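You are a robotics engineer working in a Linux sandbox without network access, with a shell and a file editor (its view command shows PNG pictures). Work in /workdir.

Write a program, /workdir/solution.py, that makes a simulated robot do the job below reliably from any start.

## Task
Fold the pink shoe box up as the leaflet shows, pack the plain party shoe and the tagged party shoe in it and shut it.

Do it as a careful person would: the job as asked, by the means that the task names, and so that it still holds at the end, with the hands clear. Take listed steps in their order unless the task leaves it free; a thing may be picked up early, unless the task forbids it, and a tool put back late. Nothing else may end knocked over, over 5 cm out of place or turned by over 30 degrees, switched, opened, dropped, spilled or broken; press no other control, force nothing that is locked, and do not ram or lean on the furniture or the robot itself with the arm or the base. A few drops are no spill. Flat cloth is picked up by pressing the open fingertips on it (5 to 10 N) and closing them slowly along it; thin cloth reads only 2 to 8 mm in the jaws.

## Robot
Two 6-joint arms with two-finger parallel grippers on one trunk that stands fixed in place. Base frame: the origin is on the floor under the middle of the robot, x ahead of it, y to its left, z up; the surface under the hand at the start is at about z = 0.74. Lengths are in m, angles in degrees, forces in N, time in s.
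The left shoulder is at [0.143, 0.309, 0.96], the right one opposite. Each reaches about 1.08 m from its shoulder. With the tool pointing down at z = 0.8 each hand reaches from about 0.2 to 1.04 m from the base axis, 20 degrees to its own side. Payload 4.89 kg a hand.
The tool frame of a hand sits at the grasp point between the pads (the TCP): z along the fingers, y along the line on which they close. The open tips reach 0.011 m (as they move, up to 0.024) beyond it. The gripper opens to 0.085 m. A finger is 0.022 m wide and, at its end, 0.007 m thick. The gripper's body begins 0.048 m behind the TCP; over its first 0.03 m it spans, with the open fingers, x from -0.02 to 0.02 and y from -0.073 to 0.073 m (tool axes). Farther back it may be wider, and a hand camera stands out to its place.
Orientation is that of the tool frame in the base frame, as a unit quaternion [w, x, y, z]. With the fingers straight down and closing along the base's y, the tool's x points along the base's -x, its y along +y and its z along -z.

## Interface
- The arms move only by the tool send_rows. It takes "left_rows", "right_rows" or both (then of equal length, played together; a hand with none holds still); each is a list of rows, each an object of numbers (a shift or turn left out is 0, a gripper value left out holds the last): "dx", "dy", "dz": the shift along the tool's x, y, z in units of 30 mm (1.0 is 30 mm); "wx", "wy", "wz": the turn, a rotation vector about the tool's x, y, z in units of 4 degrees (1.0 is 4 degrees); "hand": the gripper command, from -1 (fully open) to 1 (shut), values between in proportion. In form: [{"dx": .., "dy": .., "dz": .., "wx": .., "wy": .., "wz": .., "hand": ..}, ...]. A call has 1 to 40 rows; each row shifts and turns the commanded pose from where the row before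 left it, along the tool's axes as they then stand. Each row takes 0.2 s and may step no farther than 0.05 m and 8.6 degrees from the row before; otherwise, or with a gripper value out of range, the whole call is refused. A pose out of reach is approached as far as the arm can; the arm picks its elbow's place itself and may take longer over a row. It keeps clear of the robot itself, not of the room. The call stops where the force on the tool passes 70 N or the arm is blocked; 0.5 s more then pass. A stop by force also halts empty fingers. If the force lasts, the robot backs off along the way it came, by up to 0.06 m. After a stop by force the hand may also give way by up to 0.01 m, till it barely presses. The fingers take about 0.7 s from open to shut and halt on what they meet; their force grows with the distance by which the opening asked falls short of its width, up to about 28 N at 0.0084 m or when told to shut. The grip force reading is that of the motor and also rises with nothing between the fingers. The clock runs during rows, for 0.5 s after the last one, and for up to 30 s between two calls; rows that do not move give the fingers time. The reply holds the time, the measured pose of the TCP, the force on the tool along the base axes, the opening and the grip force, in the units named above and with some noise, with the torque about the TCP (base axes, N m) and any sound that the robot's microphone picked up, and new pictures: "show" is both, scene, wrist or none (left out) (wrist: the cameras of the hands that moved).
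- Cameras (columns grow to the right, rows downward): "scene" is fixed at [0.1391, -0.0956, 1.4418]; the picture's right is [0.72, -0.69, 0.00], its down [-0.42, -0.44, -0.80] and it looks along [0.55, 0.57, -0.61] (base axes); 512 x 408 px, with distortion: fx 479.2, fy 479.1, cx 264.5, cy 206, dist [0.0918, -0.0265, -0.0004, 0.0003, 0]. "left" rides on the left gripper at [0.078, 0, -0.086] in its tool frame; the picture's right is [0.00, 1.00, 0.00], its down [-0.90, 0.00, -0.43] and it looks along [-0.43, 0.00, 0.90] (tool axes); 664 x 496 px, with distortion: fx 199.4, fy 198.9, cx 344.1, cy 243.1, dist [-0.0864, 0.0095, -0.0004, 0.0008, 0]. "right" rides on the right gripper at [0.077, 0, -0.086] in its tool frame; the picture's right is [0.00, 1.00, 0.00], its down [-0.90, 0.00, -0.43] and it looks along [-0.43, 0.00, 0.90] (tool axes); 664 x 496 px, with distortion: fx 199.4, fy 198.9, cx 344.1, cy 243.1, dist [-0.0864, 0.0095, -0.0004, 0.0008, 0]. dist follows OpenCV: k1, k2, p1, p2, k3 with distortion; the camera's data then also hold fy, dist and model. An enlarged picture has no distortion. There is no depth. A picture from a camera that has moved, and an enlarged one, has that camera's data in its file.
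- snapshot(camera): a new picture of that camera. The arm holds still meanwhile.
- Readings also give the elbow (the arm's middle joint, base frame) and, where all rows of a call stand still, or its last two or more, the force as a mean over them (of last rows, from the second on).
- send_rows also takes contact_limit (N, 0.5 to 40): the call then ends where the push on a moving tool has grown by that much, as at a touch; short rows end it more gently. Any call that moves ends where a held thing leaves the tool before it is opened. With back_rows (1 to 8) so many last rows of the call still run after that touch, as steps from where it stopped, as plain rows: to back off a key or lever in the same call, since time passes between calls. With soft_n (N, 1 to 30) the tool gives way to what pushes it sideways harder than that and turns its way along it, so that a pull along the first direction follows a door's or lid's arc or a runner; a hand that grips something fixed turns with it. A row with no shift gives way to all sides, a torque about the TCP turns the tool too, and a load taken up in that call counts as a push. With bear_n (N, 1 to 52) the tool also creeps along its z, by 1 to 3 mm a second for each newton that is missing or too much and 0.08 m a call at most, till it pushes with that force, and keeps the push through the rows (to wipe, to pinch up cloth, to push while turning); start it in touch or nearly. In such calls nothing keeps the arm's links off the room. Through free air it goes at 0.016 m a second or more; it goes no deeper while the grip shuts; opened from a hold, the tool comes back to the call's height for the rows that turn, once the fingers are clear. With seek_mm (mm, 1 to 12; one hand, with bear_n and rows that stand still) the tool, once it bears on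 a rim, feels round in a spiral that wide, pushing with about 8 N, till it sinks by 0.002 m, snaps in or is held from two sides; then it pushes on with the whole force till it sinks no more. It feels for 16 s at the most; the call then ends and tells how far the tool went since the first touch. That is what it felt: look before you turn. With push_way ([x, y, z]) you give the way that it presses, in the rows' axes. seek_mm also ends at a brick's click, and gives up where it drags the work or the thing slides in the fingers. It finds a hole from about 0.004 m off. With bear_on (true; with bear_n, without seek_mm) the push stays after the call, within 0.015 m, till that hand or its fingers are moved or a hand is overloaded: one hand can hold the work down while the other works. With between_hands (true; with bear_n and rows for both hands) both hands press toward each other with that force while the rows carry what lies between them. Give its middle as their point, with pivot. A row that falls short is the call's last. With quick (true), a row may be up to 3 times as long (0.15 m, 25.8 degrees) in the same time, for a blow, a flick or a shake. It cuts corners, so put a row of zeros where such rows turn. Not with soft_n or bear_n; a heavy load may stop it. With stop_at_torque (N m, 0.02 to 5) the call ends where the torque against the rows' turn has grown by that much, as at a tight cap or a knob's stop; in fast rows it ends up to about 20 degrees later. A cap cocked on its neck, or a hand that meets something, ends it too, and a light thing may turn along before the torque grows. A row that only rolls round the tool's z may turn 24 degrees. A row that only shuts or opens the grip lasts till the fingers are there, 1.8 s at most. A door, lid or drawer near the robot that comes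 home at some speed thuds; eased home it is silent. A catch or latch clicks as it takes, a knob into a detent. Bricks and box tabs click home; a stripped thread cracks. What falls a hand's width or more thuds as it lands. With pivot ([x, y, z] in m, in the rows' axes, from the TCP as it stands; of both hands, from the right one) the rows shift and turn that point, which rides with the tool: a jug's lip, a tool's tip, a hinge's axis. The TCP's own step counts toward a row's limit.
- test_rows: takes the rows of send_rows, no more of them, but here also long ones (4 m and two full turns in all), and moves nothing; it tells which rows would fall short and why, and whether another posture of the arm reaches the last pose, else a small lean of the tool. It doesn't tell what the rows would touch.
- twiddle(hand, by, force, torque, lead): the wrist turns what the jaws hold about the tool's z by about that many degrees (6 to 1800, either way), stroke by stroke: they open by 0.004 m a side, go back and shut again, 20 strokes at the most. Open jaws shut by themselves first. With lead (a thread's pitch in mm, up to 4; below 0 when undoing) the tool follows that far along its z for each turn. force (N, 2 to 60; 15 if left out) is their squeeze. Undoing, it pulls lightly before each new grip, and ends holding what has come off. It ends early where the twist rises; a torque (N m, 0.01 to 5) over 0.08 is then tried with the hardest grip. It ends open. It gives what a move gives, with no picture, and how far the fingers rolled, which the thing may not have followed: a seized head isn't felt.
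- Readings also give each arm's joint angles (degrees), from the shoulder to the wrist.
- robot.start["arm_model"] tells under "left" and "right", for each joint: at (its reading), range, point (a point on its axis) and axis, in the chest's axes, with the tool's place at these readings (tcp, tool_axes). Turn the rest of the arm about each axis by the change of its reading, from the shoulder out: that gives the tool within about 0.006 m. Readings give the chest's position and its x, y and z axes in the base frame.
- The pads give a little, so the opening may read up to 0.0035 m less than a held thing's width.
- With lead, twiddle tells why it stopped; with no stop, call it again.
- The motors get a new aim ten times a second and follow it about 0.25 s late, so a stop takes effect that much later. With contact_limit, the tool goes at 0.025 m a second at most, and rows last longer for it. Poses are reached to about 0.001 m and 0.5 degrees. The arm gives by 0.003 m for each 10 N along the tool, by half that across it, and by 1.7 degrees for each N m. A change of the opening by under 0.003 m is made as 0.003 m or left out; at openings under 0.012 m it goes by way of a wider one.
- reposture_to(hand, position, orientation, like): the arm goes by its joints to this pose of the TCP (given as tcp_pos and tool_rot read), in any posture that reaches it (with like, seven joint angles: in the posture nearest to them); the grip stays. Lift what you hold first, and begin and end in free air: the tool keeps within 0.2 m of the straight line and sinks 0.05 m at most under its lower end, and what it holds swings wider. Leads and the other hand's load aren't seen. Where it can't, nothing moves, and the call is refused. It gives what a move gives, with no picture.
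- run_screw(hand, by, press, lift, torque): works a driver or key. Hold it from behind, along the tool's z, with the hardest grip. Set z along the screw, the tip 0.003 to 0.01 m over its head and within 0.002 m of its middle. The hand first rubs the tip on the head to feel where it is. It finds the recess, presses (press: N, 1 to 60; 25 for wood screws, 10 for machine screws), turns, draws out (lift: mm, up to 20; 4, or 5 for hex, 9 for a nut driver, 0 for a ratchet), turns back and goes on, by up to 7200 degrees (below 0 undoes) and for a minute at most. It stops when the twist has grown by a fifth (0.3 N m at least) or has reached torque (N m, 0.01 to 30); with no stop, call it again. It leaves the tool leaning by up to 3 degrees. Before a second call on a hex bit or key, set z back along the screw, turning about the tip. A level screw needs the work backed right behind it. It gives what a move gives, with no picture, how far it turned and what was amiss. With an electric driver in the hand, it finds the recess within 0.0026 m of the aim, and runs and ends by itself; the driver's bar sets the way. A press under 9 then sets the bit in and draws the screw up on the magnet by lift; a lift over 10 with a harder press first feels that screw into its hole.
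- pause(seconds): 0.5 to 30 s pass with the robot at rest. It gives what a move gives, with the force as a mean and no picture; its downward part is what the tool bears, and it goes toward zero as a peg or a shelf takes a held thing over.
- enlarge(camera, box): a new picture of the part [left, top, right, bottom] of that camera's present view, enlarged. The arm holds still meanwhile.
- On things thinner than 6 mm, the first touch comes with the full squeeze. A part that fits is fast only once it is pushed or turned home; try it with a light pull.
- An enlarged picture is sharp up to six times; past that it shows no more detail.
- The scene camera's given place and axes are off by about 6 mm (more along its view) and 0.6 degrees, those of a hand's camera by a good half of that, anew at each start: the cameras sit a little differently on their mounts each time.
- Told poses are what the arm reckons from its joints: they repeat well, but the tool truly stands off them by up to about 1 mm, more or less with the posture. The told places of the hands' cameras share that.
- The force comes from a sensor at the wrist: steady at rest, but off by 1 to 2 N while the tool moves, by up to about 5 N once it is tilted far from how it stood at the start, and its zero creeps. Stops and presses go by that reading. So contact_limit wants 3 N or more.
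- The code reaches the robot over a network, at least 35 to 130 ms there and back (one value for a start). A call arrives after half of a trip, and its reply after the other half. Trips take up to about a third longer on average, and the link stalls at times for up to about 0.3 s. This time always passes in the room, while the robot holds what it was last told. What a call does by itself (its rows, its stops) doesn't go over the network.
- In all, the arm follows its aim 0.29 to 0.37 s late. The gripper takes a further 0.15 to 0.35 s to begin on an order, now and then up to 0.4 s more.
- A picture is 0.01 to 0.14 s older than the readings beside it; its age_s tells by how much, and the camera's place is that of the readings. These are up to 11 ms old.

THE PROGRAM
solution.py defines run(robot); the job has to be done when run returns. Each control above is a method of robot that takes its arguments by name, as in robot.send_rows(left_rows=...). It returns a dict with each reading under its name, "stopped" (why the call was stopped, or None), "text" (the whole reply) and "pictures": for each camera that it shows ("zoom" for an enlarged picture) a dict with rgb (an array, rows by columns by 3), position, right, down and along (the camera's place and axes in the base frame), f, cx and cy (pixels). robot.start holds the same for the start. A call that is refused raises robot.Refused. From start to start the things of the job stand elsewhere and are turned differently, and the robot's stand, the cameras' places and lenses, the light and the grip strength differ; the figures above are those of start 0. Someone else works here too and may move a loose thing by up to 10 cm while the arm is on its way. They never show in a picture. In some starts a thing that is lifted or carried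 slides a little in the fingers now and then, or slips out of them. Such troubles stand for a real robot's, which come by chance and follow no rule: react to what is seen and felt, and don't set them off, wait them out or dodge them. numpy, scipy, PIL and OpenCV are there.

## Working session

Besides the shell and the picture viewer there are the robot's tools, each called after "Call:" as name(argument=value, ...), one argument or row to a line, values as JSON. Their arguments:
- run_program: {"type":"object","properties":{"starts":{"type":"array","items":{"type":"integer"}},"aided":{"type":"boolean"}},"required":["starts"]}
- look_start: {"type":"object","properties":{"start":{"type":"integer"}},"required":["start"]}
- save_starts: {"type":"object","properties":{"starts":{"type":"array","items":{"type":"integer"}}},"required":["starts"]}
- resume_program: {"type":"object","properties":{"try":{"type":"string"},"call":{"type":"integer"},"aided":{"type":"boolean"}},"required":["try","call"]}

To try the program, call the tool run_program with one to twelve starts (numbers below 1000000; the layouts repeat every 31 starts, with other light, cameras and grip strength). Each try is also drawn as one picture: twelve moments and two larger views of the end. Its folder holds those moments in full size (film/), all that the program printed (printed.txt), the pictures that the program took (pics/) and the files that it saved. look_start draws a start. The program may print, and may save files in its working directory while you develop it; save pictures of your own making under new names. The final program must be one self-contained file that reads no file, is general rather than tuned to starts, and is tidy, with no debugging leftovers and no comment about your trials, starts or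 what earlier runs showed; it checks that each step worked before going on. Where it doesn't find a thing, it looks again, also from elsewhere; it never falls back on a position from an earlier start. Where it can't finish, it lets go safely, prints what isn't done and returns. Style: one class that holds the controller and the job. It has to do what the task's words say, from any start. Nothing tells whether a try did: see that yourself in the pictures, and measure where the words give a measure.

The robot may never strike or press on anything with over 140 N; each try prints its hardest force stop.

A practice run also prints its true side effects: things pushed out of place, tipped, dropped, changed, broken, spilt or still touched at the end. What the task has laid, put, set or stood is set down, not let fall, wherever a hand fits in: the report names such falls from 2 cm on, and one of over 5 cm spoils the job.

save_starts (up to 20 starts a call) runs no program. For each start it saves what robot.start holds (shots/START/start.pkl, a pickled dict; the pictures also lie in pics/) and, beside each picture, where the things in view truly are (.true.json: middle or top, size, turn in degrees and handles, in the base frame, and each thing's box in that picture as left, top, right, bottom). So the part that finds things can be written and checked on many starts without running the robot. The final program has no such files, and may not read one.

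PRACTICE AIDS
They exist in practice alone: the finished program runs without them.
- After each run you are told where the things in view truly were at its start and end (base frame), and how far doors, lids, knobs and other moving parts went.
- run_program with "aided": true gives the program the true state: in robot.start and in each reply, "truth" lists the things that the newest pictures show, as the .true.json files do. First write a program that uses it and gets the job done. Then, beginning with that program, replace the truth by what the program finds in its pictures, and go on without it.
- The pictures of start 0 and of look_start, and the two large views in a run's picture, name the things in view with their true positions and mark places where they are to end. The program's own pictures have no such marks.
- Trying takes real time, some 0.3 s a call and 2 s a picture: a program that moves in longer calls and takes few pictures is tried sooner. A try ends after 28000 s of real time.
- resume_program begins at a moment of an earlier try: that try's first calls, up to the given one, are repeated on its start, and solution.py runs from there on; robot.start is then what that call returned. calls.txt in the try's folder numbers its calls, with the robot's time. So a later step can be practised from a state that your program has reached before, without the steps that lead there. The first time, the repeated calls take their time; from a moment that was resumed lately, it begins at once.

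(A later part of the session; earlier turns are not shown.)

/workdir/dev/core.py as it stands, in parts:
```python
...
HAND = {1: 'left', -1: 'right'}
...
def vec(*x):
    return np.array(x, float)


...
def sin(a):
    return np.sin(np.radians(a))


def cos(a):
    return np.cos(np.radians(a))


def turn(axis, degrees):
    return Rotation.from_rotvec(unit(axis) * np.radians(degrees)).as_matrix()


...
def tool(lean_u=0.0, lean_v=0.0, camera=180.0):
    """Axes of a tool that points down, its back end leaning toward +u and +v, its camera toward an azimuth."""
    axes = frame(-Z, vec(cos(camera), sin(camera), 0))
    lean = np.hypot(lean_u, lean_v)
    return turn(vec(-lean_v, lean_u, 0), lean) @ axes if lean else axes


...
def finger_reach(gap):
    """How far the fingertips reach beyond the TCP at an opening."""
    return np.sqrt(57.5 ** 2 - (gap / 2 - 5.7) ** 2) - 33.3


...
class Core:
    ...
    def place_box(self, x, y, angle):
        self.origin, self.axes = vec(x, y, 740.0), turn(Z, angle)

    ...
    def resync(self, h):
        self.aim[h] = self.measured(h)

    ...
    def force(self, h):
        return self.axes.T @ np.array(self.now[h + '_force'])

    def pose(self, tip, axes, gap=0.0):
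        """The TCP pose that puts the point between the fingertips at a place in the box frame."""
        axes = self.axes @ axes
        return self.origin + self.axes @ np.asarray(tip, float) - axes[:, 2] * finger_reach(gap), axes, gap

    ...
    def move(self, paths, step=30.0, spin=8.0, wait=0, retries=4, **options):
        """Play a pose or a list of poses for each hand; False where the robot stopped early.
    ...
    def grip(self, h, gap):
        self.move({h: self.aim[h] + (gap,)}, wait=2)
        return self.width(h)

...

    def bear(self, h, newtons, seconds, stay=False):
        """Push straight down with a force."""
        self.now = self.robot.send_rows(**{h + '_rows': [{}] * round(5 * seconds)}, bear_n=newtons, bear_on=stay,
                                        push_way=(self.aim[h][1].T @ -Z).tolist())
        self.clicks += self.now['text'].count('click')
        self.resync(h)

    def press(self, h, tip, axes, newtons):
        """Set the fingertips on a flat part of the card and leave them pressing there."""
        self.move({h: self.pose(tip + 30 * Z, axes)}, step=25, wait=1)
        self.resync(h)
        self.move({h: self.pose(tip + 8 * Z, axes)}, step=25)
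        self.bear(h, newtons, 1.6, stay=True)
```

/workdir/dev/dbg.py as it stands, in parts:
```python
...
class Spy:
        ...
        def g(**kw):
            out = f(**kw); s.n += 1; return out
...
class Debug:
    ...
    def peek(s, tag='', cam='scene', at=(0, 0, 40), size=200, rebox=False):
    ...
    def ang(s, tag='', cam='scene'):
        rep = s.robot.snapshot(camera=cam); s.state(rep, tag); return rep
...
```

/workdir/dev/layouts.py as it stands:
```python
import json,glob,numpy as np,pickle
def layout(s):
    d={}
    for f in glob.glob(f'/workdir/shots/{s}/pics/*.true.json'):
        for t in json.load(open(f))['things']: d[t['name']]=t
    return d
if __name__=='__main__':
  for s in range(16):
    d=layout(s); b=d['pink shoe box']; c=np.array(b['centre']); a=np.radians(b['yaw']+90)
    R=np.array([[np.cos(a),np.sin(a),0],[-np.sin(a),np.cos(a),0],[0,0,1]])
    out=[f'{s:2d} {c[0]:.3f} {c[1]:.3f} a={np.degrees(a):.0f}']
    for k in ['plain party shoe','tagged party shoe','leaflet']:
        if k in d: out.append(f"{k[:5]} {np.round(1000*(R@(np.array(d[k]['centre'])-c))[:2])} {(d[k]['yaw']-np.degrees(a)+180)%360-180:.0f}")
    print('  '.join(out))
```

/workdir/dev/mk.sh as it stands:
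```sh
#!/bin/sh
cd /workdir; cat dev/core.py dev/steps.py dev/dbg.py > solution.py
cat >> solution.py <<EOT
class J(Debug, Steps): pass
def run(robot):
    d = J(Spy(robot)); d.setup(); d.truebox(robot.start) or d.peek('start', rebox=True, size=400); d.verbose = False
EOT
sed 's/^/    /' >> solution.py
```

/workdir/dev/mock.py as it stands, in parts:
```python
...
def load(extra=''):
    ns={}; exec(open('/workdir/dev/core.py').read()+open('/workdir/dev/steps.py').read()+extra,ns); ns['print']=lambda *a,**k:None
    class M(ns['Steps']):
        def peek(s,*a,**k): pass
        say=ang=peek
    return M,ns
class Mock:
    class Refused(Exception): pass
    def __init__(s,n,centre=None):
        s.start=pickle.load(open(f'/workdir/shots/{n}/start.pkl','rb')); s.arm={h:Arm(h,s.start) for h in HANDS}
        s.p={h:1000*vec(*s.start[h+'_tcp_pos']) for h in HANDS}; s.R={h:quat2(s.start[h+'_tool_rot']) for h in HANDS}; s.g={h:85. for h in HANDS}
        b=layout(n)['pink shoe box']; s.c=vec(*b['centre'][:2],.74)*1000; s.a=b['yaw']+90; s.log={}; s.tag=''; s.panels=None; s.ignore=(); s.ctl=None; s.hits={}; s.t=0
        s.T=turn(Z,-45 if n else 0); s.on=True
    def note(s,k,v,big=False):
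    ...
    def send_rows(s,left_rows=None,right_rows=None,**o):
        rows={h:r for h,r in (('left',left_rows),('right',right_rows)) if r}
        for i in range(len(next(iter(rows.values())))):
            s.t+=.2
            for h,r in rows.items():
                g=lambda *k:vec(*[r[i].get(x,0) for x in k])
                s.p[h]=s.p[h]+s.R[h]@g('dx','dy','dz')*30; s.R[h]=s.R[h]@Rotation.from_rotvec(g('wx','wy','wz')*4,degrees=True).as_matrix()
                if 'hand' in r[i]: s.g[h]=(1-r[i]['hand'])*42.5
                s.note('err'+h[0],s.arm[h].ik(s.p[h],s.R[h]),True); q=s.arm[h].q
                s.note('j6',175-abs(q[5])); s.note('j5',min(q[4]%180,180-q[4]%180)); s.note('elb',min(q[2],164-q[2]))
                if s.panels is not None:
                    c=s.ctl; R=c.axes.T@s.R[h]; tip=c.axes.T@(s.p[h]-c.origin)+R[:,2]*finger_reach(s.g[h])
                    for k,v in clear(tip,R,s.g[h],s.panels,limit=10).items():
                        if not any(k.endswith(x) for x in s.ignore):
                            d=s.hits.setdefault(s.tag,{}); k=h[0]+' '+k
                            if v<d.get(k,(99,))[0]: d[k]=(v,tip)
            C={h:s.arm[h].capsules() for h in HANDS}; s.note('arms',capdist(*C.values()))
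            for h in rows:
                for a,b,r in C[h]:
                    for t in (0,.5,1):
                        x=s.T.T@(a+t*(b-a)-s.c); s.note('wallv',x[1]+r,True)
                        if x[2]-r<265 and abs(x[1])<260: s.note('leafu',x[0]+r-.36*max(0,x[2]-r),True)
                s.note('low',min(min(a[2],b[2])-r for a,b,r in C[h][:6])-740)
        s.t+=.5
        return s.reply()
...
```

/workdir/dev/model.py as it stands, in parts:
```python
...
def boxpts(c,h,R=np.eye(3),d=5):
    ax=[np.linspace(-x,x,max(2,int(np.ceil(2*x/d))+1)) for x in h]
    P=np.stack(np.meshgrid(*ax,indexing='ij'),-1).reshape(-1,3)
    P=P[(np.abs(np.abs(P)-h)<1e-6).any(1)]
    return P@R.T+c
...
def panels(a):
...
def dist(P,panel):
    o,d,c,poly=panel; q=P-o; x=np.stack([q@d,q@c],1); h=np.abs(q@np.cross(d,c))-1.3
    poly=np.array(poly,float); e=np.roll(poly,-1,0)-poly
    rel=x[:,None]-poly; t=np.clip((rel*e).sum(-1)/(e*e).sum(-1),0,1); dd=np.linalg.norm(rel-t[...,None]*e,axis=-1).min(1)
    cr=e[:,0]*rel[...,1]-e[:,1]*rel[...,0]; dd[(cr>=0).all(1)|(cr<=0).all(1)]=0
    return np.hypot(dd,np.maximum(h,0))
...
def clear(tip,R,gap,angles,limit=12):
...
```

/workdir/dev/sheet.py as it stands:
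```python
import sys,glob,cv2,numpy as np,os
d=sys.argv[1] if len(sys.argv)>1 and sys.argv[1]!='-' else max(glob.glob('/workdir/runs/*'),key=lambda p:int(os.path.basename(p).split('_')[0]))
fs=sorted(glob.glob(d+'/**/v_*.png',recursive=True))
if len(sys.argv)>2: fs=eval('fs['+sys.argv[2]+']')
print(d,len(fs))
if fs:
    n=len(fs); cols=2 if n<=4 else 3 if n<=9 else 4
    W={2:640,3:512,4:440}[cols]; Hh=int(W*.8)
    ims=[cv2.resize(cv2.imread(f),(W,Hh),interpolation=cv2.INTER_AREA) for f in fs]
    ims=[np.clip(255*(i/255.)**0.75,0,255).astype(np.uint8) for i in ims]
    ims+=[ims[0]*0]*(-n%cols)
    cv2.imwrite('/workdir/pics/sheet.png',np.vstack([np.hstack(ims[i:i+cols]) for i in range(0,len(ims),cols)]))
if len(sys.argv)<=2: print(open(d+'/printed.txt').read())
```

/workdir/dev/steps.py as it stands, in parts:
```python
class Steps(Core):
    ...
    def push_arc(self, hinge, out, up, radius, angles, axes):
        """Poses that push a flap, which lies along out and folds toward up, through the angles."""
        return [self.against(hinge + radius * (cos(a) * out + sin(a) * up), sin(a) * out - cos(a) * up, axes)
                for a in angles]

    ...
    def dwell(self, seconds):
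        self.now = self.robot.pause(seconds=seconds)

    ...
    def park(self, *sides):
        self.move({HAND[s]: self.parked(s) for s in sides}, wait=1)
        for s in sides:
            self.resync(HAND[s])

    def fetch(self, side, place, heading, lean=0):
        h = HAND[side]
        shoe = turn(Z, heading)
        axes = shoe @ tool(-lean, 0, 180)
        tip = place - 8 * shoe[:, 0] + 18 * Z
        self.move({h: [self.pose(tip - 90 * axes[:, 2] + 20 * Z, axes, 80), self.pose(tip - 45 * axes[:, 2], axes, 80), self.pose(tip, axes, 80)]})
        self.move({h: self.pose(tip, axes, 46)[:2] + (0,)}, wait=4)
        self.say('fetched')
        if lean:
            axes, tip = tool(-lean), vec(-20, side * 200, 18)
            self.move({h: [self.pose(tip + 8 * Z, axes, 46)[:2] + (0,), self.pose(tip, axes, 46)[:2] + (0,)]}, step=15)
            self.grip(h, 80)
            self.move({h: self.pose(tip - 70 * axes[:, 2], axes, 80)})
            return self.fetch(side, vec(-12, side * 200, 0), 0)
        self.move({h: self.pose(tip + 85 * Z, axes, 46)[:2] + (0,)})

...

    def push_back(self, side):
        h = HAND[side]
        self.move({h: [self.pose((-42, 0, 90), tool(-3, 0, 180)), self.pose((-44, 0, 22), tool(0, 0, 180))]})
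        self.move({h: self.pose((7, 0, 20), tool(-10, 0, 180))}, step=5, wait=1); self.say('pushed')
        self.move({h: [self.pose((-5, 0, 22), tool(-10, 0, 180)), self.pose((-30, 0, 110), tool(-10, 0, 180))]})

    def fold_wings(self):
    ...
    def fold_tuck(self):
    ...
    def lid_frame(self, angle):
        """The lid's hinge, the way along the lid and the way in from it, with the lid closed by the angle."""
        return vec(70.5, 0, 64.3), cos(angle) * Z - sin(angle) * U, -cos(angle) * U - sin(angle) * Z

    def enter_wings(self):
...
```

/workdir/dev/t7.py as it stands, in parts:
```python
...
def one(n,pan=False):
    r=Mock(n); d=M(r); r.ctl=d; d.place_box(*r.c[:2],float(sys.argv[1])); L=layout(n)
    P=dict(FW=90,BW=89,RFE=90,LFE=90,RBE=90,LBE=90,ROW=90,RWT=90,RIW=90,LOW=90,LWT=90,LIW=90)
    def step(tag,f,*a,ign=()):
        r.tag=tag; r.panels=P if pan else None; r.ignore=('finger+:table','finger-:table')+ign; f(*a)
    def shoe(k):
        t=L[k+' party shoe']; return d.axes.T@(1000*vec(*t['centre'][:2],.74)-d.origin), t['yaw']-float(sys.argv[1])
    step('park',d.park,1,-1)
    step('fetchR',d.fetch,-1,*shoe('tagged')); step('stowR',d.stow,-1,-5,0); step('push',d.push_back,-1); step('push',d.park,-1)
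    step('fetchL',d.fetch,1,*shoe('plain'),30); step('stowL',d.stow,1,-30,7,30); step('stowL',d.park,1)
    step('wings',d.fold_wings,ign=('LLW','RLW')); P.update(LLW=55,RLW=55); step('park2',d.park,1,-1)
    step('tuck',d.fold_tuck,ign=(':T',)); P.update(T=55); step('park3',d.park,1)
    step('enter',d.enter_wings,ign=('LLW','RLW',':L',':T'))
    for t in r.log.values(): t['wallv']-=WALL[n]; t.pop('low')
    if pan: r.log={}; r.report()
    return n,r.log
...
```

View /workdir/runs/043_start10/film.png

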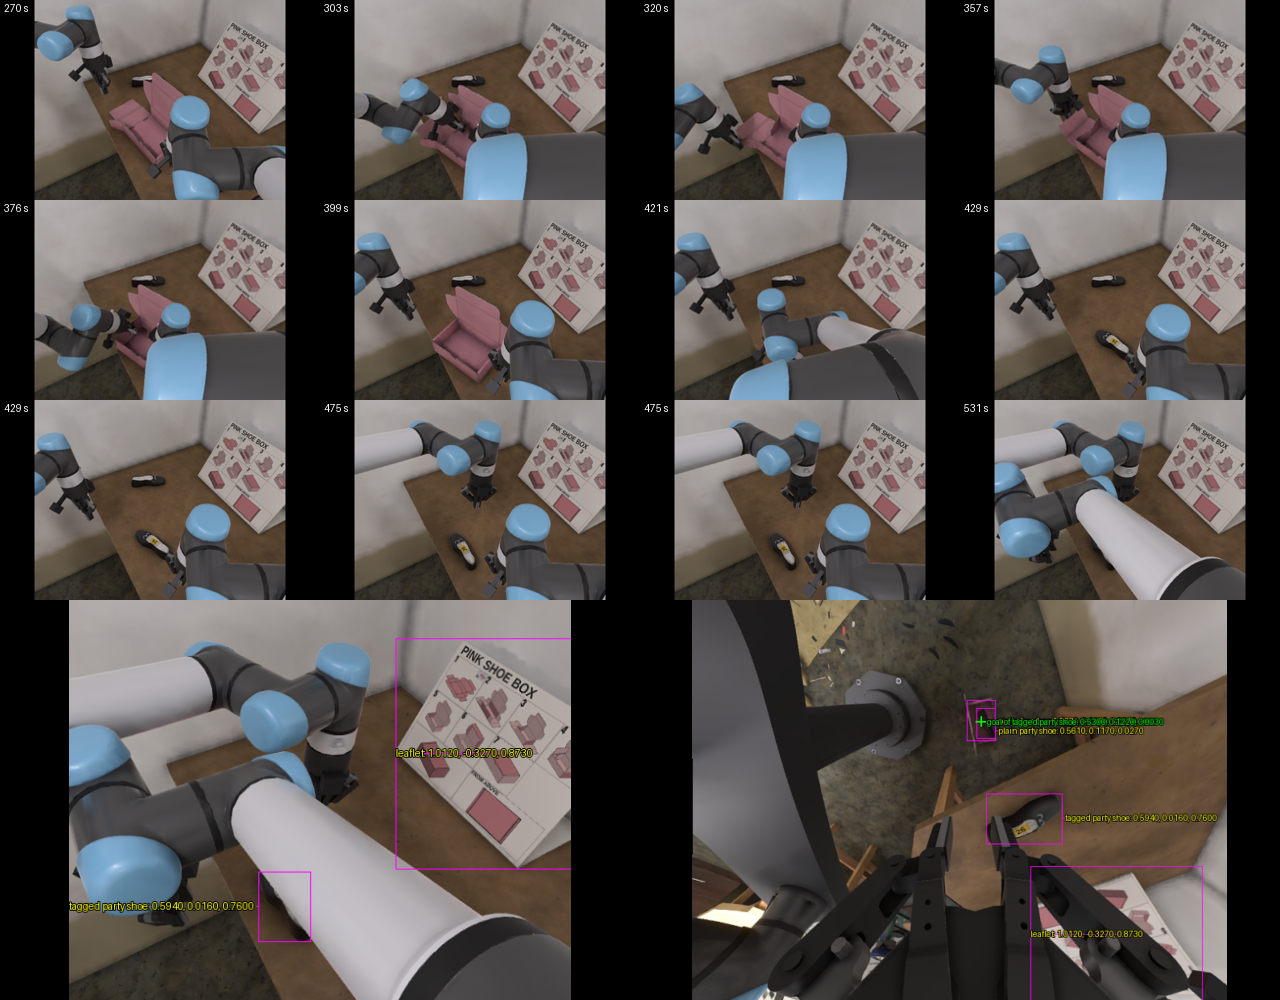

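```bash
cd /workdir; python3 - <<'EOF'
s=open('dev/mock.py').read()
s=s.replace("        say=ang=peek\n","""        ang=peek
        def say(s,tag,hs=None):
            if tag=='fetched':
                h=hs[0]; r=s.robot; R=s.axes@s.shoe_axes; c=r.p[h]+r.R[h][:,2]*finger_reach(46)+8*R[:,0]+2*Z
                r.load[h]=(boxpts(c,vec(84,30,20),R,8)-r.p[h])@r.R[h]
""")
s=s.replace("s.on=True","s.on=True; s.load={}")
s=s.replace("""                    for k,v in clear(tip,R,s.g[h],s.panels,limit=10).items():""","""                    found=clear(tip,R,46 if h in s.load else s.g[h],s.panels,limit=10)
                    if s.g[h]>50: s.load.pop(h,None)
                    if h in s.load:
                        P=(s.load[h]@s.R[h].T+s.p[h]-c.origin)@c.axes
                        for n,p in panels(s.panels).items():
                            x=dist(P,p).min()
                            if x<16: found['shoe:'+n]=x
                    for k,v in found.items():""")
open('dev/mock.py','w').write(s)
s=open('dev/steps.py').read()
s=s.replace("        self.say('fetched')\n","        self.shoe_axes = shoe; self.say('fetched', [h])\n")
open('dev/steps.py','w').write(s)
s=open('dev/t7.py').read()
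s=s.replace("d.place_box(*r.c[:2],float(sys.argv[1]))","d.place_box(*r.c[:2],-45.); d.place_box(*(d.origin+d.axes@np.clip(d.axes.T@(vec(590,-20,740)-d.origin),(-50,-70,0),(20,30,0)))[:2],float(sys.argv[1]))").replace("d.stow,1,-30,7,30)","d.stow,1,-30,7)")
open('dev/t7.py','w').write(s)
EOF
python3 dev/t7.py -22 1 2>&1 | grep -i shoe | cut -c1-400
python3 - <<'EOF'
s=open('/workdir/dev/steps.py').read()
a=s.index('    def fetch('); b=s.index('    def push_back(')
s=s[:a]+'''    def holding(self, place, heading, lean=0.0, gap=0.0):
        """The pose of a hand that holds by its waist a shoe with the middle of its sole at a place."""
        shoe = turn(Z, heading)
        return self.pose(np.asarray(place, float) - 8 * shoe[:, 0] + 18 * Z, shoe @ tool(-lean), 46)[:2] + (gap,)

    def fetch(self, side, place, heading, lean=0):
        h = HAND[side]
        back = turn(Z, heading) @ vec(-sin(lean), 0, cos(lean))
        self.move({h: [self.pose((-20, side * 250, 150), tool(), 80)]
                   + [self.holding(place + k * back + z * Z, heading, lean, 80) for k, z in ((90, 20), (45, 0), (0, 0))]})
        self.move({h: self.holding(place, heading, lean)}, wait=4)
        self.shoe_axes = turn(Z, heading); self.say('fetched', [h])
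        self.move({h: self.holding(place + 12 * Z, heading, lean)})
        if lean:
            stage = vec(100, side * 250, 0)
            self.move({h: [self.holding(stage + 12 * Z, 0, lean), self.holding(stage, 0, lean)]}, step=15)
            self.grip(h, 80)
            self.move({h: self.holding(stage + 70 * vec(-sin(lean), 0, cos(lean)), 0, lean, 80)})
            self.fetch(side, stage, 0)

    def stow(self, side, u, height):
        h, heading = HAND[side], -90 * side
        self.move({h: [self.holding((40, side * 250, 12), 0), self.holding((-25, side * 235, 40), 0),
                       self.holding((-35, side * 200, 82), heading / 2), self.holding((-30, side * 110, 82), heading),
                       self.holding((min(u, -12), 0, 82), heading), self.holding((u, 0, 60), heading)]}, step=20)
        self.move({h: self.holding((u, 0, 2.6 + height), heading)}, step=8, wait=2); self.say('down')
        self.move({h: self.holding((u, 0, 2.6 + height), heading, 0, 54)}, wait=3)
        self.move({h: [self.holding((u, 0, 45), heading, 0, 54), self.holding((min(u, -15), 0, 85), heading, 0, 54)]}, step=15)

'''+s[b:]
open('/workdir/dev/steps.py','w').write(s)
s=open('/workdir/dev/core.py').read()
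a=s.index('    def bear('); b=s.index('    def press(')
s=s[:a]+'''    def bear(self, h, newtons, seconds, stay=False):
        """Push straight down with a force."""
        for _ in range(4):
            self.now = self.robot.send_rows(**{h + '_rows': [{}] * round(5 * seconds)}, bear_n=newtons, bear_on=stay,
                                            push_way=(self.aim[h][1].T @ -Z).tolist())
            self.clicks += self.now['text'].count('click')
            self.resync(h)
            if 'left the tool' not in (self.now['stopped'] or ''):
                break

'''+s[b:]
open('/workdir/dev/core.py','w').write(s)
EOF
echo NEW; python3 dev/t7.py -22 1 2>&1 | cut -c1-420
```

```text
   stowR r shoe:RLW=0@[ 35 -206 101.]; r shoe:base=0@[-5 -8 18.]; r link:FW=5@[-5 -8 22.]; r link:L=5@[-5 -8 22.]
   stowL l finger-:FW=0@[-30  8 29.]; l link:FW=1@[-30  8 25.]; l shoe:LLW=7@[-22 196 101.]; l shoe:base=7@[-30  8 25.]; l shoe:FW=8@[-30  8 25.]
NEW
   stowR r shoe:base=0@[-5 -8 18.]; r link:FW=5@[-5 -8 22.]; r link:L=5@[-5 -8 22.]
   push r link:FW=4@[-44 -0 22.]
   stowL l finger-:FW=0@[-30  8 29.]; l link:FW=1@[-30  8 25.]; l shoe:base=7@[-30  8 25.]; l shoe:FW=8@[-30  8 25.]
park         arms=281(1) elb=31(11) errl=0(2) errr=0(4) j5=82(9) j6=136(14) leafu=227(3) wallv=-107(9)
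fetchR       arms=306(14) elb=21(11) errr=0(11) j5=85(9) j6=101(7) leafu=269(3) wallv=-593(9)
stowR        arms=121(7) elb=24(11) errr=0(4) j5=90(2) j6=107(7) leafu=246(3) wallv=-390(9)
push         arms=92(14) elb=31(11) errr=0(11) j5=82(5) j6=121(14) leafu=81(11) wallv=-365(9)
fetchL       arms=226(12) elb=2(9) errl=184(1) j5=61(11) j6=98(11) leafu=267(12) wallv=32(11)
stowL        arms=114(14) elb=58(11) errl=0(1) j5=82(9) j6=75(14) leafu=18(11) wallv=-32(9)
wings        arms=38(14) elb=32(11) errl=0(10) errr=0(11) j5=70(11) j6=66(14) leafu=138(11) wallv=-37(9)
park2        arms=200(11) elb=31(11) errl=0(9) errr=0(14) j5=76(14) j6=130(14) leafu=30(11) wallv=-107(9)
tuck         arms=102(1) elb=44(11) errl=0(1) j5=77(11) j6=74(14) leafu=19(11) wallv=-109(9)
park3        arms=238(11) elb=48(11) errl=0(14) j5=79(14) j6=116(14) leafu=-155(11) wallv=-107(9)
enter        arms=185(14) elb=25(11) errl=0(11) errr=0(11) j5=67(15) j6=60(14) leafu=115(11) wallv=-46(9)
```

```bash
cd /workdir; dev/mk.sh <<'EOF'
d.only='box FW BW'
d.fetch(-1,*d.shoe('tagged')); d.stow(-1,-5,0); d.push_back(-1); d.park(-1); d.shoe('tagged'); d.peek('one', rebox=True)
d.fetch(1,*d.shoe('plain'),30); d.stow(1,-29,8); d.park(1); d.shoe('tagged'); d.shoe('plain'); d.peek('two', rebox=True)
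d.only='box LLW RLW L TF'
d.fold_wings(); d.park(1,-1); d.peek('wings', rebox=True, at=(0,0,100), size=260)
d.fold_tuck(); d.park(1); d.peek('tuck', rebox=True, at=(0,0,100), size=260)
EOF
```

```text
(no output)
```

Call:
resume_program(
  try="042_start10",
  call=153,
  aided=true,
)

```text
start 10: the program ran to its end; ended at 522 s after 55 calls; force stops 0; side effects: none; picture: runs/044_start10/film.png
truly, at the start (base frame, m): pink shoe box middle [0.659, -0.012, 0.741], turned -126.0 degrees; plain party shoe middle [0.974, 0.12, 0.76], turned -64.0 degrees; pink shoe box inside top [0.663, -0.014, 0.743], turned -126.0 degrees; tagged party shoe middle [0.6, -0.288, 0.76], turned -12.0 degrees; pink shoe box left front ear middle [0.657, 0.157, 0.741], turned to -0.0 degrees (shut 90.0, open 0.0); pink shoe box right back ear middle [0.661, -0.18, 0.741], turned to 0.0 degrees (shut 90.0, open 0.0); pink shoe box right lid wing middle [0.753, -0.227, 0.741], turned to 0.0 degrees (shut 90.0, open 0.0); pink shoe box left inner wall middle [0.781, 0.159, 0.741], turned to 0.0 degrees (shut 90.0, open 0.0); pink shoe box left wall top middle [0.761, 0.131, 0.741], turned to 0.0 degrees (shut 90.0, open 0.0); pink shoe box right inner wall middle [0.538, -0.182, 0.741], turned to 0.0 degrees (shut 90.0, open 0.0); pink shoe box right wall top middle [0.558, -0.154, 0.741], turned to 0.0 degrees (shut 90.0, open 0.0); pink shoe box left outer wall middle [0.741, 0.102, 0.741], turned to 0.0 degrees (shut 90.0, open 0.0); pink shoe box right outer wall middle [0.578, -0.126, 0.741], turned to 0.0 degrees (shut 90.0, open 0.0); pink shoe box front wall middle [0.578, 0.047, 0.741], turned to 0.0 degrees (shut 90.0, open 0.0); pink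 shoe box back wall middle [0.741, -0.07, 0.741], turned to -0.0 degrees (shut 90.0, open 0.0); pink shoe box lid middle [0.822, -0.128, 0.741], turned to -0.0 degrees (shut 90.0, open 0.0)
truly, at the end (base frame, m): pink shoe box middle [0.621, -0.009, 0.741], turned -112.0 degrees; plain party shoe middle [0.589, 0.002, 0.763], turned -111.0 degrees; pink shoe box inside top [0.625, -0.011, 0.743], turned -112.0 degrees; tagged party shoe middle [0.651, -0.02, 0.763], turned 60.0 degrees; pink shoe box left wall top middle [0.661, 0.088, 0.804], turned to 93.5 degrees (shut 90.0, open 0.0); pink shoe box left lid wing middle [0.704, 0.076, 0.873], turned to 55.6 degrees (shut 90.0, open 0.0); pink shoe box right wall top middle [0.582, -0.107, 0.805], turned to 85.6 degrees (shut 90.0, open 0.0); pink shoe box right lid wing middle [0.621, -0.129, 0.873], turned to 54.5 degrees (shut 90.0, open 0.0); pink shoe box left outer wall middle [0.662, 0.091, 0.773], turned to 89.6 degrees (shut 90.0, open 0.0); pink shoe box right outer wall middle [0.58, -0.11, 0.773], turned to 89.6 degrees (shut 90.0, open 0.0); pink shoe box left inner wall middle [0.659, 0.084, 0.773], turned to 85.8 degrees (shut 90.0, open 0.0); pink shoe box right inner wall middle [0.583, -0.103, 0.774], turned to 93.7 degrees (shut 90.0, open 0.0); pink shoe box front wall middle [0.557, 0.017, 0.773], turned to 89.5 degrees (shut 90.0, open 0.0); pink shoe box tuck flap middle [0.658, -0.025, 0.957], turned to 47.0 degrees (shut 90.0, open 0.0); pink shoe box lid middle [0.681, -0.034, 0.872], turned to 1.4 degrees (shut 90.0, open 0.0); pink shoe box back wall middle [0.684, -0.035, 0.773], turned to 91.2 degrees (shut 90.0, open 0.0)
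truly, parts that move: pink shoe box left front ear turns from 90 (shut) to 0 (open) degrees: -0 at the start, -0 to -0 on the way, -0 at the end; pink shoe box right back ear turns from 90 (shut) to 0 (open) degrees: 0 at the start, 0 to 0 on the way, 0 at the end; pink shoe box right lid wing turns from 90 (shut) to 0 (open) degrees: 0 at the start, -0.7 to 99.4 on the way, 54.5 at the end; pink shoe box left inner wall turns from 90 (shut) to 0 (open) degrees: 0 at the start, 0 to 85.8 on the way, 85.8 at the end; pink shoe box left wall top turns from 90 (shut) to 0 (open) degrees: 0 at the start, 0 to 93.6 on the way, 93.5 at the end; pink shoe box right inner wall turns from 90 (shut) to 0 (open) degrees: 0 at the start, 0 to 93.7 on the way, 93.7 at the end; pink shoe box right wall top turns from 90 (shut) to 0 (open) degrees: 0 at the start, 0 to 85.8 on the way, 85.6 at the end; pink shoe box left outer wall turns from 90 (shut) to 0 (open) degrees: 0 at the start, 0 to 89.6 on the way, 89.6 at the end
   S tagged [ 111.6 -265.5   20. ] 10 0
[3] fetched |r [ 103.4 -267.3 17.9] F[-0.7 -0.2 0.7] w44.8
[6] down |l [-70.6 200.9 122.7] F[0.2 0.5 0.5] w0.0 |r [-4.6 -8.5 21.1] F[-0.2 0. 1. ] w44.8
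[10] pushed |l [-70.6 200.8 122.8] F[0.4 0.6 0.5] w0.0 |r [ 6.7 -0.6 19.7] F[-1.1 -1.2 0.1] w0.0
   S tagged [37.9  2.4 23. ] 82 0
   T one  box [3.7 1.5 1. ] a0.0 t0 FW=89
   S plain [301.8 251.4  20. ] -42 0
[18] fetched |l [296.1 257. 18.9] F[-1.2 1.7 3.9] w40.5 err[-0.1 0.6 1.5]
[24] fetched |l [ 92.4 250.2 18.1] F[ 0.2 -0.1 0.6] w44.8
[27] down |l [-27.8 7.3 28.7] F[0.2 0.1 0. ] w44.8 |r [ -83.8 -201.5 149.6] F[ 0.3 0.3 -0.5] w0.0
   S tagged [31.9  1.  23. ] 82 0
   S plain [-31.2  -2.9  23. ] -89 0
   T two  box [-1.9 -0.7  1. ] a0.0 t0 FW=89
[39] wings |l [ 35.4 90.6 144.7] F[0.3 3.9 4.1] w3.2 |r [ 34.3 -90.1 145.4] F[-0.9 -2.9 2.7] w2.8 err[-2. 0.6 0.4]
   T wings bent  box [1.9 0.7 1. ] a0.0 t0 L=0 LLW=101 RLW=99 TF=1
   T wings  box [ 2.2 -0.2  1. ] a0.0 t0 L=0 LLW=56 RLW=54 TF=1
[49] tuck |l [ 45.4 0. 192.1] F[ 0.3 -1.5 -0.3] w2.8 |r [ -82.4 -199.9 150. ] F[0. 0.4 0.6] w0.0
   T tuck bent  box [34.5 -0.1  2. ] a0.0 t0 L=12 LLW=56 RLW=54 TF=86
   T tuck  box [22.5  0.4  1. ] a0.0 t0 L=1 LLW=56 RLW=54 TF=47
```

```bash
cd /workdir; python3 dev/sheet.py - :
```

```text
/workdir/runs/044_start10 6
```

View /workdir/pics/sheet.png

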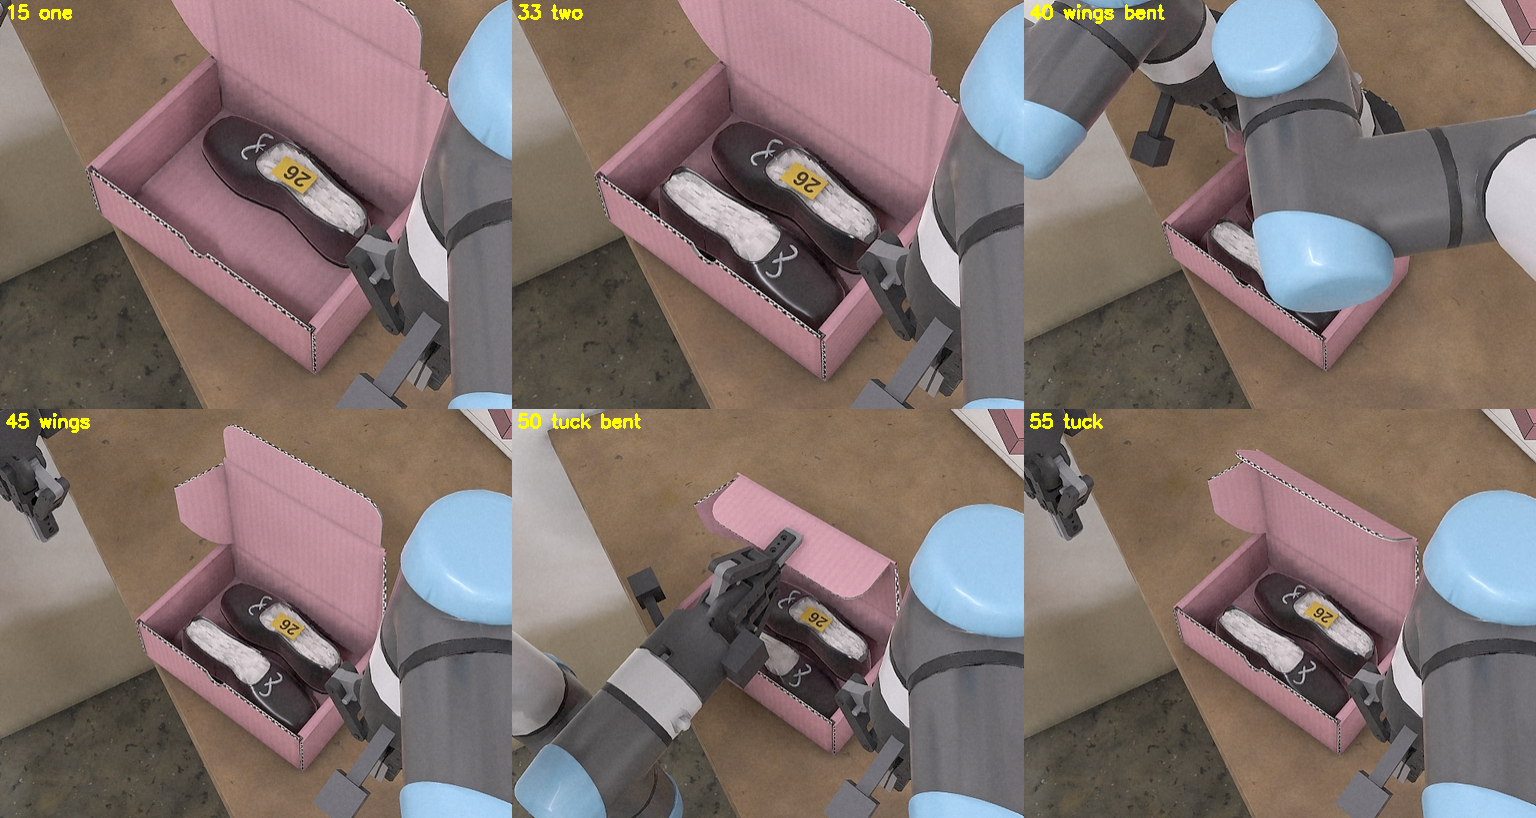

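```bash
cd /workdir; cat >> dev/steps.py <<'EOF'

    def enter_tuck(self, lid=25, tuck=47):
        stop, axes = tool(8, -10, 0), tool(-38, 8, 90)

        def at(lid, tuck, radius=30):
            hinge, up, inward = self.lid_frame(lid)
            return self.push_arc(hinge + 134.5 * up, up, inward, radius, [tuck], axes)[0]
        self.move({'right': [self.pose((20, -200, 150), tool(0, -8, 270)), self.pose((115, -170, 110), stop),
                             self.pose((105, -10, 60), stop), self.pose((95, -10, 38), stop)]})
        self.move({'right': self.pose((82, -10, 38), stop)}, step=5); self.say('stop')
        p, _, _ = at(lid - 8, tuck, 34)
        self.move({'left': [self.pose((-70, 120, 240), axes), (p + 25 * Z, self.axes @ axes, 0)]})
        for lids, tucks, radii in (((lid - 5, 40, 50), (tuck, tuck + 8, 70), (34, 33, 32)), ((56, 59, 61), (85, 98, 108), (31, 30, 29)), ((65, 69, 73), (108, 106, 102), (29, 29, 28))):
            self.move({'left': [at(*x) for x in zip(lids, tucks, radii)]}, step=5, wait=1); self.say('tuck'); self.ang()
        self.peek('in', at=(0, 0, 60), size=160)
        self.move({'left': [self.pose((-90, 0, 85), axes), self.pose((-90, 0, 150), tool(-15, 8, 120))]}, step=10); self.ang('free')

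    def press_lid(self):
        axes = tool(-10, 8, 120)
        hinge = self.lid_frame(0)[0]
        self.move({'left': self.pose((-30, 0, 150), axes)})
        self.move({'left': self.push_arc(hinge, Z, -U, 112, (62, 70, 76, 82, 86, 89, 91), axes)}, step=5, wait=2); self.say('shut'); self.ang()
        self.dwell(10)
        self.move({'left': self.pose((-42, 0, 130), axes)}, step=8)
        self.move({'right': [self.pose((105, -10, 50), tool(8, -10, 0)), self.pose((105, -60, 150), tool(0, -10, 300))]})
        self.park(1, -1)
EOF
dev/mk.sh <<'EOF'
d.only='box LLW RLW L TF'
d.enter_wings(); d.park(1,-1); d.peek('entered', rebox=True, at=(0,0,100), size=220)
d.enter_tuck(); d.press_lid(); d.peek('shut', size=160); d.dwell(20); d.only=None; d.peek('later', size=160)
EOF
```

```text
(no output)
```

Call:
resume_program(
  try="044_start10",
  call=208,
  aided=true,
)

```text
start 10: the program ran to its end; ended at 619 s after 36 calls; force stops 0; side effects: none; picture: runs/045_start10/film.png
truly, at the start (base frame, m): pink shoe box middle [0.659, -0.012, 0.741], turned -126.0 degrees; plain party shoe middle [0.974, 0.12, 0.76], turned -64.0 degrees; pink shoe box inside top [0.663, -0.014, 0.743], turned -126.0 degrees; tagged party shoe middle [0.6, -0.288, 0.76], turned -12.0 degrees; pink shoe box left front ear middle [0.657, 0.157, 0.741], turned to -0.0 degrees (shut 90.0, open 0.0); pink shoe box right back ear middle [0.661, -0.18, 0.741], turned to 0.0 degrees (shut 90.0, open 0.0); pink shoe box right lid wing middle [0.753, -0.227, 0.741], turned to 0.0 degrees (shut 90.0, open 0.0); pink shoe box left inner wall middle [0.781, 0.159, 0.741], turned to 0.0 degrees (shut 90.0, open 0.0); pink shoe box left wall top middle [0.761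, 0.131, 0.741], turned to 0.0 degrees (shut 90.0, open 0.0); pink shoe box right inner wall middle [0.538, -0.182, 0.741], turned to 0.0 degrees (shut 90.0, open 0.0); pink shoe box right wall top middle [0.558, -0.154, 0.741], turned to 0.0 degrees (shut 90.0, open 0.0); pink shoe box left outer wall middle [0.741, 0.102, 0.741], turned to 0.0 degrees (shut 90.0, open 0.0); pink shoe box right outer wall middle [0.578, -0.126, 0.741], turned to 0.0 degrees (shut 90.0, open 0.0); pink shoe box front wall middle [0.578, 0.047, 0.741], turned to 0.0 degrees (shut 90.0, open 0.0); pink shoe box back wall middle [0.741, -0.07, 0.741], turned to -0.0 degrees (shut 90.0, open 0.0); pink shoe box lid middle [0.822, -0.128, 0.741], turned to -0.0 degrees (shut 90.0, open 0.0)
truly, at the end (base frame, m): pink shoe box middle [0.586, 0.023, 0.741], turned -127.0 degrees; plain party shoe middle [0.558, 0.041, 0.763], turned -127.0 degrees; pink shoe box inside top [0.589, 0.02, 0.743], turned -127.0 degrees; tagged party shoe middle [0.613, 0.004, 0.763], turned 45.0 degrees; pink shoe box right lid wing middle [0.559, -0.096, 0.874], turned to 56.4 degrees (shut 90.0, open 0.0); pink shoe box left wall top middle [0.65, 0.106, 0.804], turned to 93.2 degrees (shut 90.0, open 0.0); pink shoe box right wall top middle [0.522, -0.061, 0.805], turned to 85.3 degrees (shut 90.0, open 0.0); pink shoe box left lid wing middle [0.692, 0.079, 0.874], turned to 59.3 degrees (shut 90.0, open 0.0); pink shoe box left front ear middle [0.619, 0.129, 0.772], turned to 89.6 degrees (shut 90.0, open 0.0); pink shoe box left outer wall middle [0.652, 0.109, 0.773], turned to 89.6 degrees (shut 90.0, open 0.0); pink shoe box right outer wall middle [0.52, -0.064, 0.773], turned to 89.6 degrees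 (shut 90.0, open 0.0); pink shoe box left inner wall middle [0.647, 0.103, 0.773], turned to 86.1 degrees (shut 90.0, open 0.0); pink shoe box right inner wall middle [0.524, -0.058, 0.774], turned to 94.0 degrees (shut 90.0, open 0.0); pink shoe box left back ear middle [0.68, 0.083, 0.772], turned to 89.6 degrees (shut 90.0, open 0.0); pink shoe box front wall middle [0.531, 0.065, 0.773], turned to 89.5 degrees (shut 90.0, open 0.0); pink shoe box tuck flap middle [0.624, -0.006, 0.954], turned to 57.6 degrees (shut 90.0, open 0.0)
truly, parts that move: pink shoe box left front ear turns from 90 (shut) to 0 (open) degrees: -0 at the start, -0 to 89.6 on the way, 89.6 at the end; pink shoe box right back ear turns from 90 (shut) to 0 (open) degrees: 0 at the start, 0 to 0 on the way, 0 at the end; pink shoe box right lid wing turns from 90 (shut) to 0 (open) degrees: 0 at the start, -0.7 to 99.4 on the way, 56.4 at the end; pink shoe box left inner wall turns from 90 (shut) to 0 (open) degrees: 0 at the start, 0 to 86.1 on the way, 86.1 at the end; pink shoe box left wall top turns from 90 (shut) to 0 (open) degrees: 0 at the start, 0 to 93.6 on the way, 93.2 at the end; pink shoe box right inner wall turns from 90 (shut) to 0 (open) degrees: 0 at the start, 0 to 94 on the way, 94 at the end; pink shoe box right wall top turns from 90 (shut) to 0 (open) degrees: 0 at the start, 0 to 85.8 on the way, 85.3 at the end; pink shoe box left outer wall turns from 90 (shut) to 0 (open) degrees: 0 at the start, 0 to 89.6 on the way, 89.6 at the end
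[2] wings in |l [ 36.4 105.1 154.9] F[ 0.5 6. -0.8] w0.0 err[0.4 1.7 0.7] |r [ 36. -103.6 154.7] F[ 0.6 -5.4 -0.4] w0.0
   T   box [-5.2  2.2  2. ] a0.0 t0 L=2 LLW=104 RLW=98 TF=47
[4] lid |l [ 7.1 104.2 136.3] F[0.4 3.3 1.5] w0.0 |r [ 6.7 -102.9 135.9] F[ 1. -2.1 0.4] w0.0
   T   box [-8.4  2.   1. ] a0.0 t0 L=8 LLW=99 RLW=95 TF=47
[6] lid |l [-13.6 104.9 110.1] F[0.3 2.1 1.1] w0.0 err[0.3 1.2 0.7] |r [ -14.8 -103.1 110.2] F[ 0.6 -2.1 0.2] w0.0
   T   box [-8.4  2.   1. ] a0.0 t0 L=4 LLW=78 RLW=75 TF=47
[8] lid |l [-22.9 104.8 86.6] F[0.1 2.4 1.3] w0.0 |r [ -24.1 -103. 86.7] F[ 0.4 -2. -0.3] w0.0
   T   box [-8.4  2.   1. ] a0.0 t0 L=1 LLW=74 RLW=71 TF=47
   T entered  box [-8.4  2.   1. ] a0.0 t0 L=1 LLW=74 RLW=71
   T entered  box [-8.4  2.   1. ] a0.0 t0 L=1 LLW=60 RLW=57 TF=47
[16] stop |l [-71.5 198.1 150.3] F[0.2 0.7 0.6] w0.0 |r [ 80.5 -10.1 36.7] F[ 0.9 0.1 -0.1] w0.0 err[-1.4 -0.1 -1.3]
[18] tuck |l [-62.7 0.6 137.1] F[-0. 1.1 1.2] w0.0 |r [80.7 -9.9 36.7] F[-0.3 -0.7 -1. ] w0.0 err[-1.2 0.1 -1.3]
   T   box [-18.4   0.1   1. ] a-4.0 t0 L=3 LLW=59 RLW=56 TF=50
[20] tuck |l [-59.1 0.2 101.5] F[-0.3 1.6 1. ] w0.0 |r [ 80.7 -10. 36.7] F[-0.1 -0.7 -0.7] w0.0 err[-1.2 0. -1.3]
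   T   box [-18.4   0.1   1. ] a-4.0 t0 L=3 LLW=59 RLW=56 TF=50
[22] tuck |l [-66.8 0.3 75.1] F[-0.1 1.4 0.9] w0.0 |r [80.7 -9.9 36.7] F[ 0.3 -0.3 -0.7] w0.0 err[-1.2 0.1 -1.3]
   T   box [-18.4   0.1   1. ] a-4.0 t0 L=3 LLW=59 RLW=56
   T in  box [-18.4   0.1   1. ] a-4.0 t0 L=3 LLW=59 RLW=56
   T free  box [-18.4   0.1   1. ] a-4.0 t0 L=3 LLW=59 RLW=56 TF=50
[28] shut |l [-41.8 -0.9 66. ] F[-0.4 1.8 4.3] w0.0 |r [ 80.7 -10. 36.5] F[0.2 0.3 0.2] w0.0 err[-1.3 -0. -1.5]
   T   box [-36.1  14.5   1. ] a-15.0 t0 L=2 RLW=56 TF=110
   T shut  box [-36.1  14.5   1. ] a-15.0 t0 LLW=59 RLW=56 TF=58
   T later  box [-36.1  14.5   1. ] a-15.0 t0 FW=90 LBE=90 LFE=90 LIW=86 LLW=59 LOW=90 LWT=93 RIW=94 RLW=56 ROW=90 RWT=85 TF=58
```

```bash
cd /workdir; python3 dev/sheet.py - :
```

```text
/workdir/runs/045_start10 5
```

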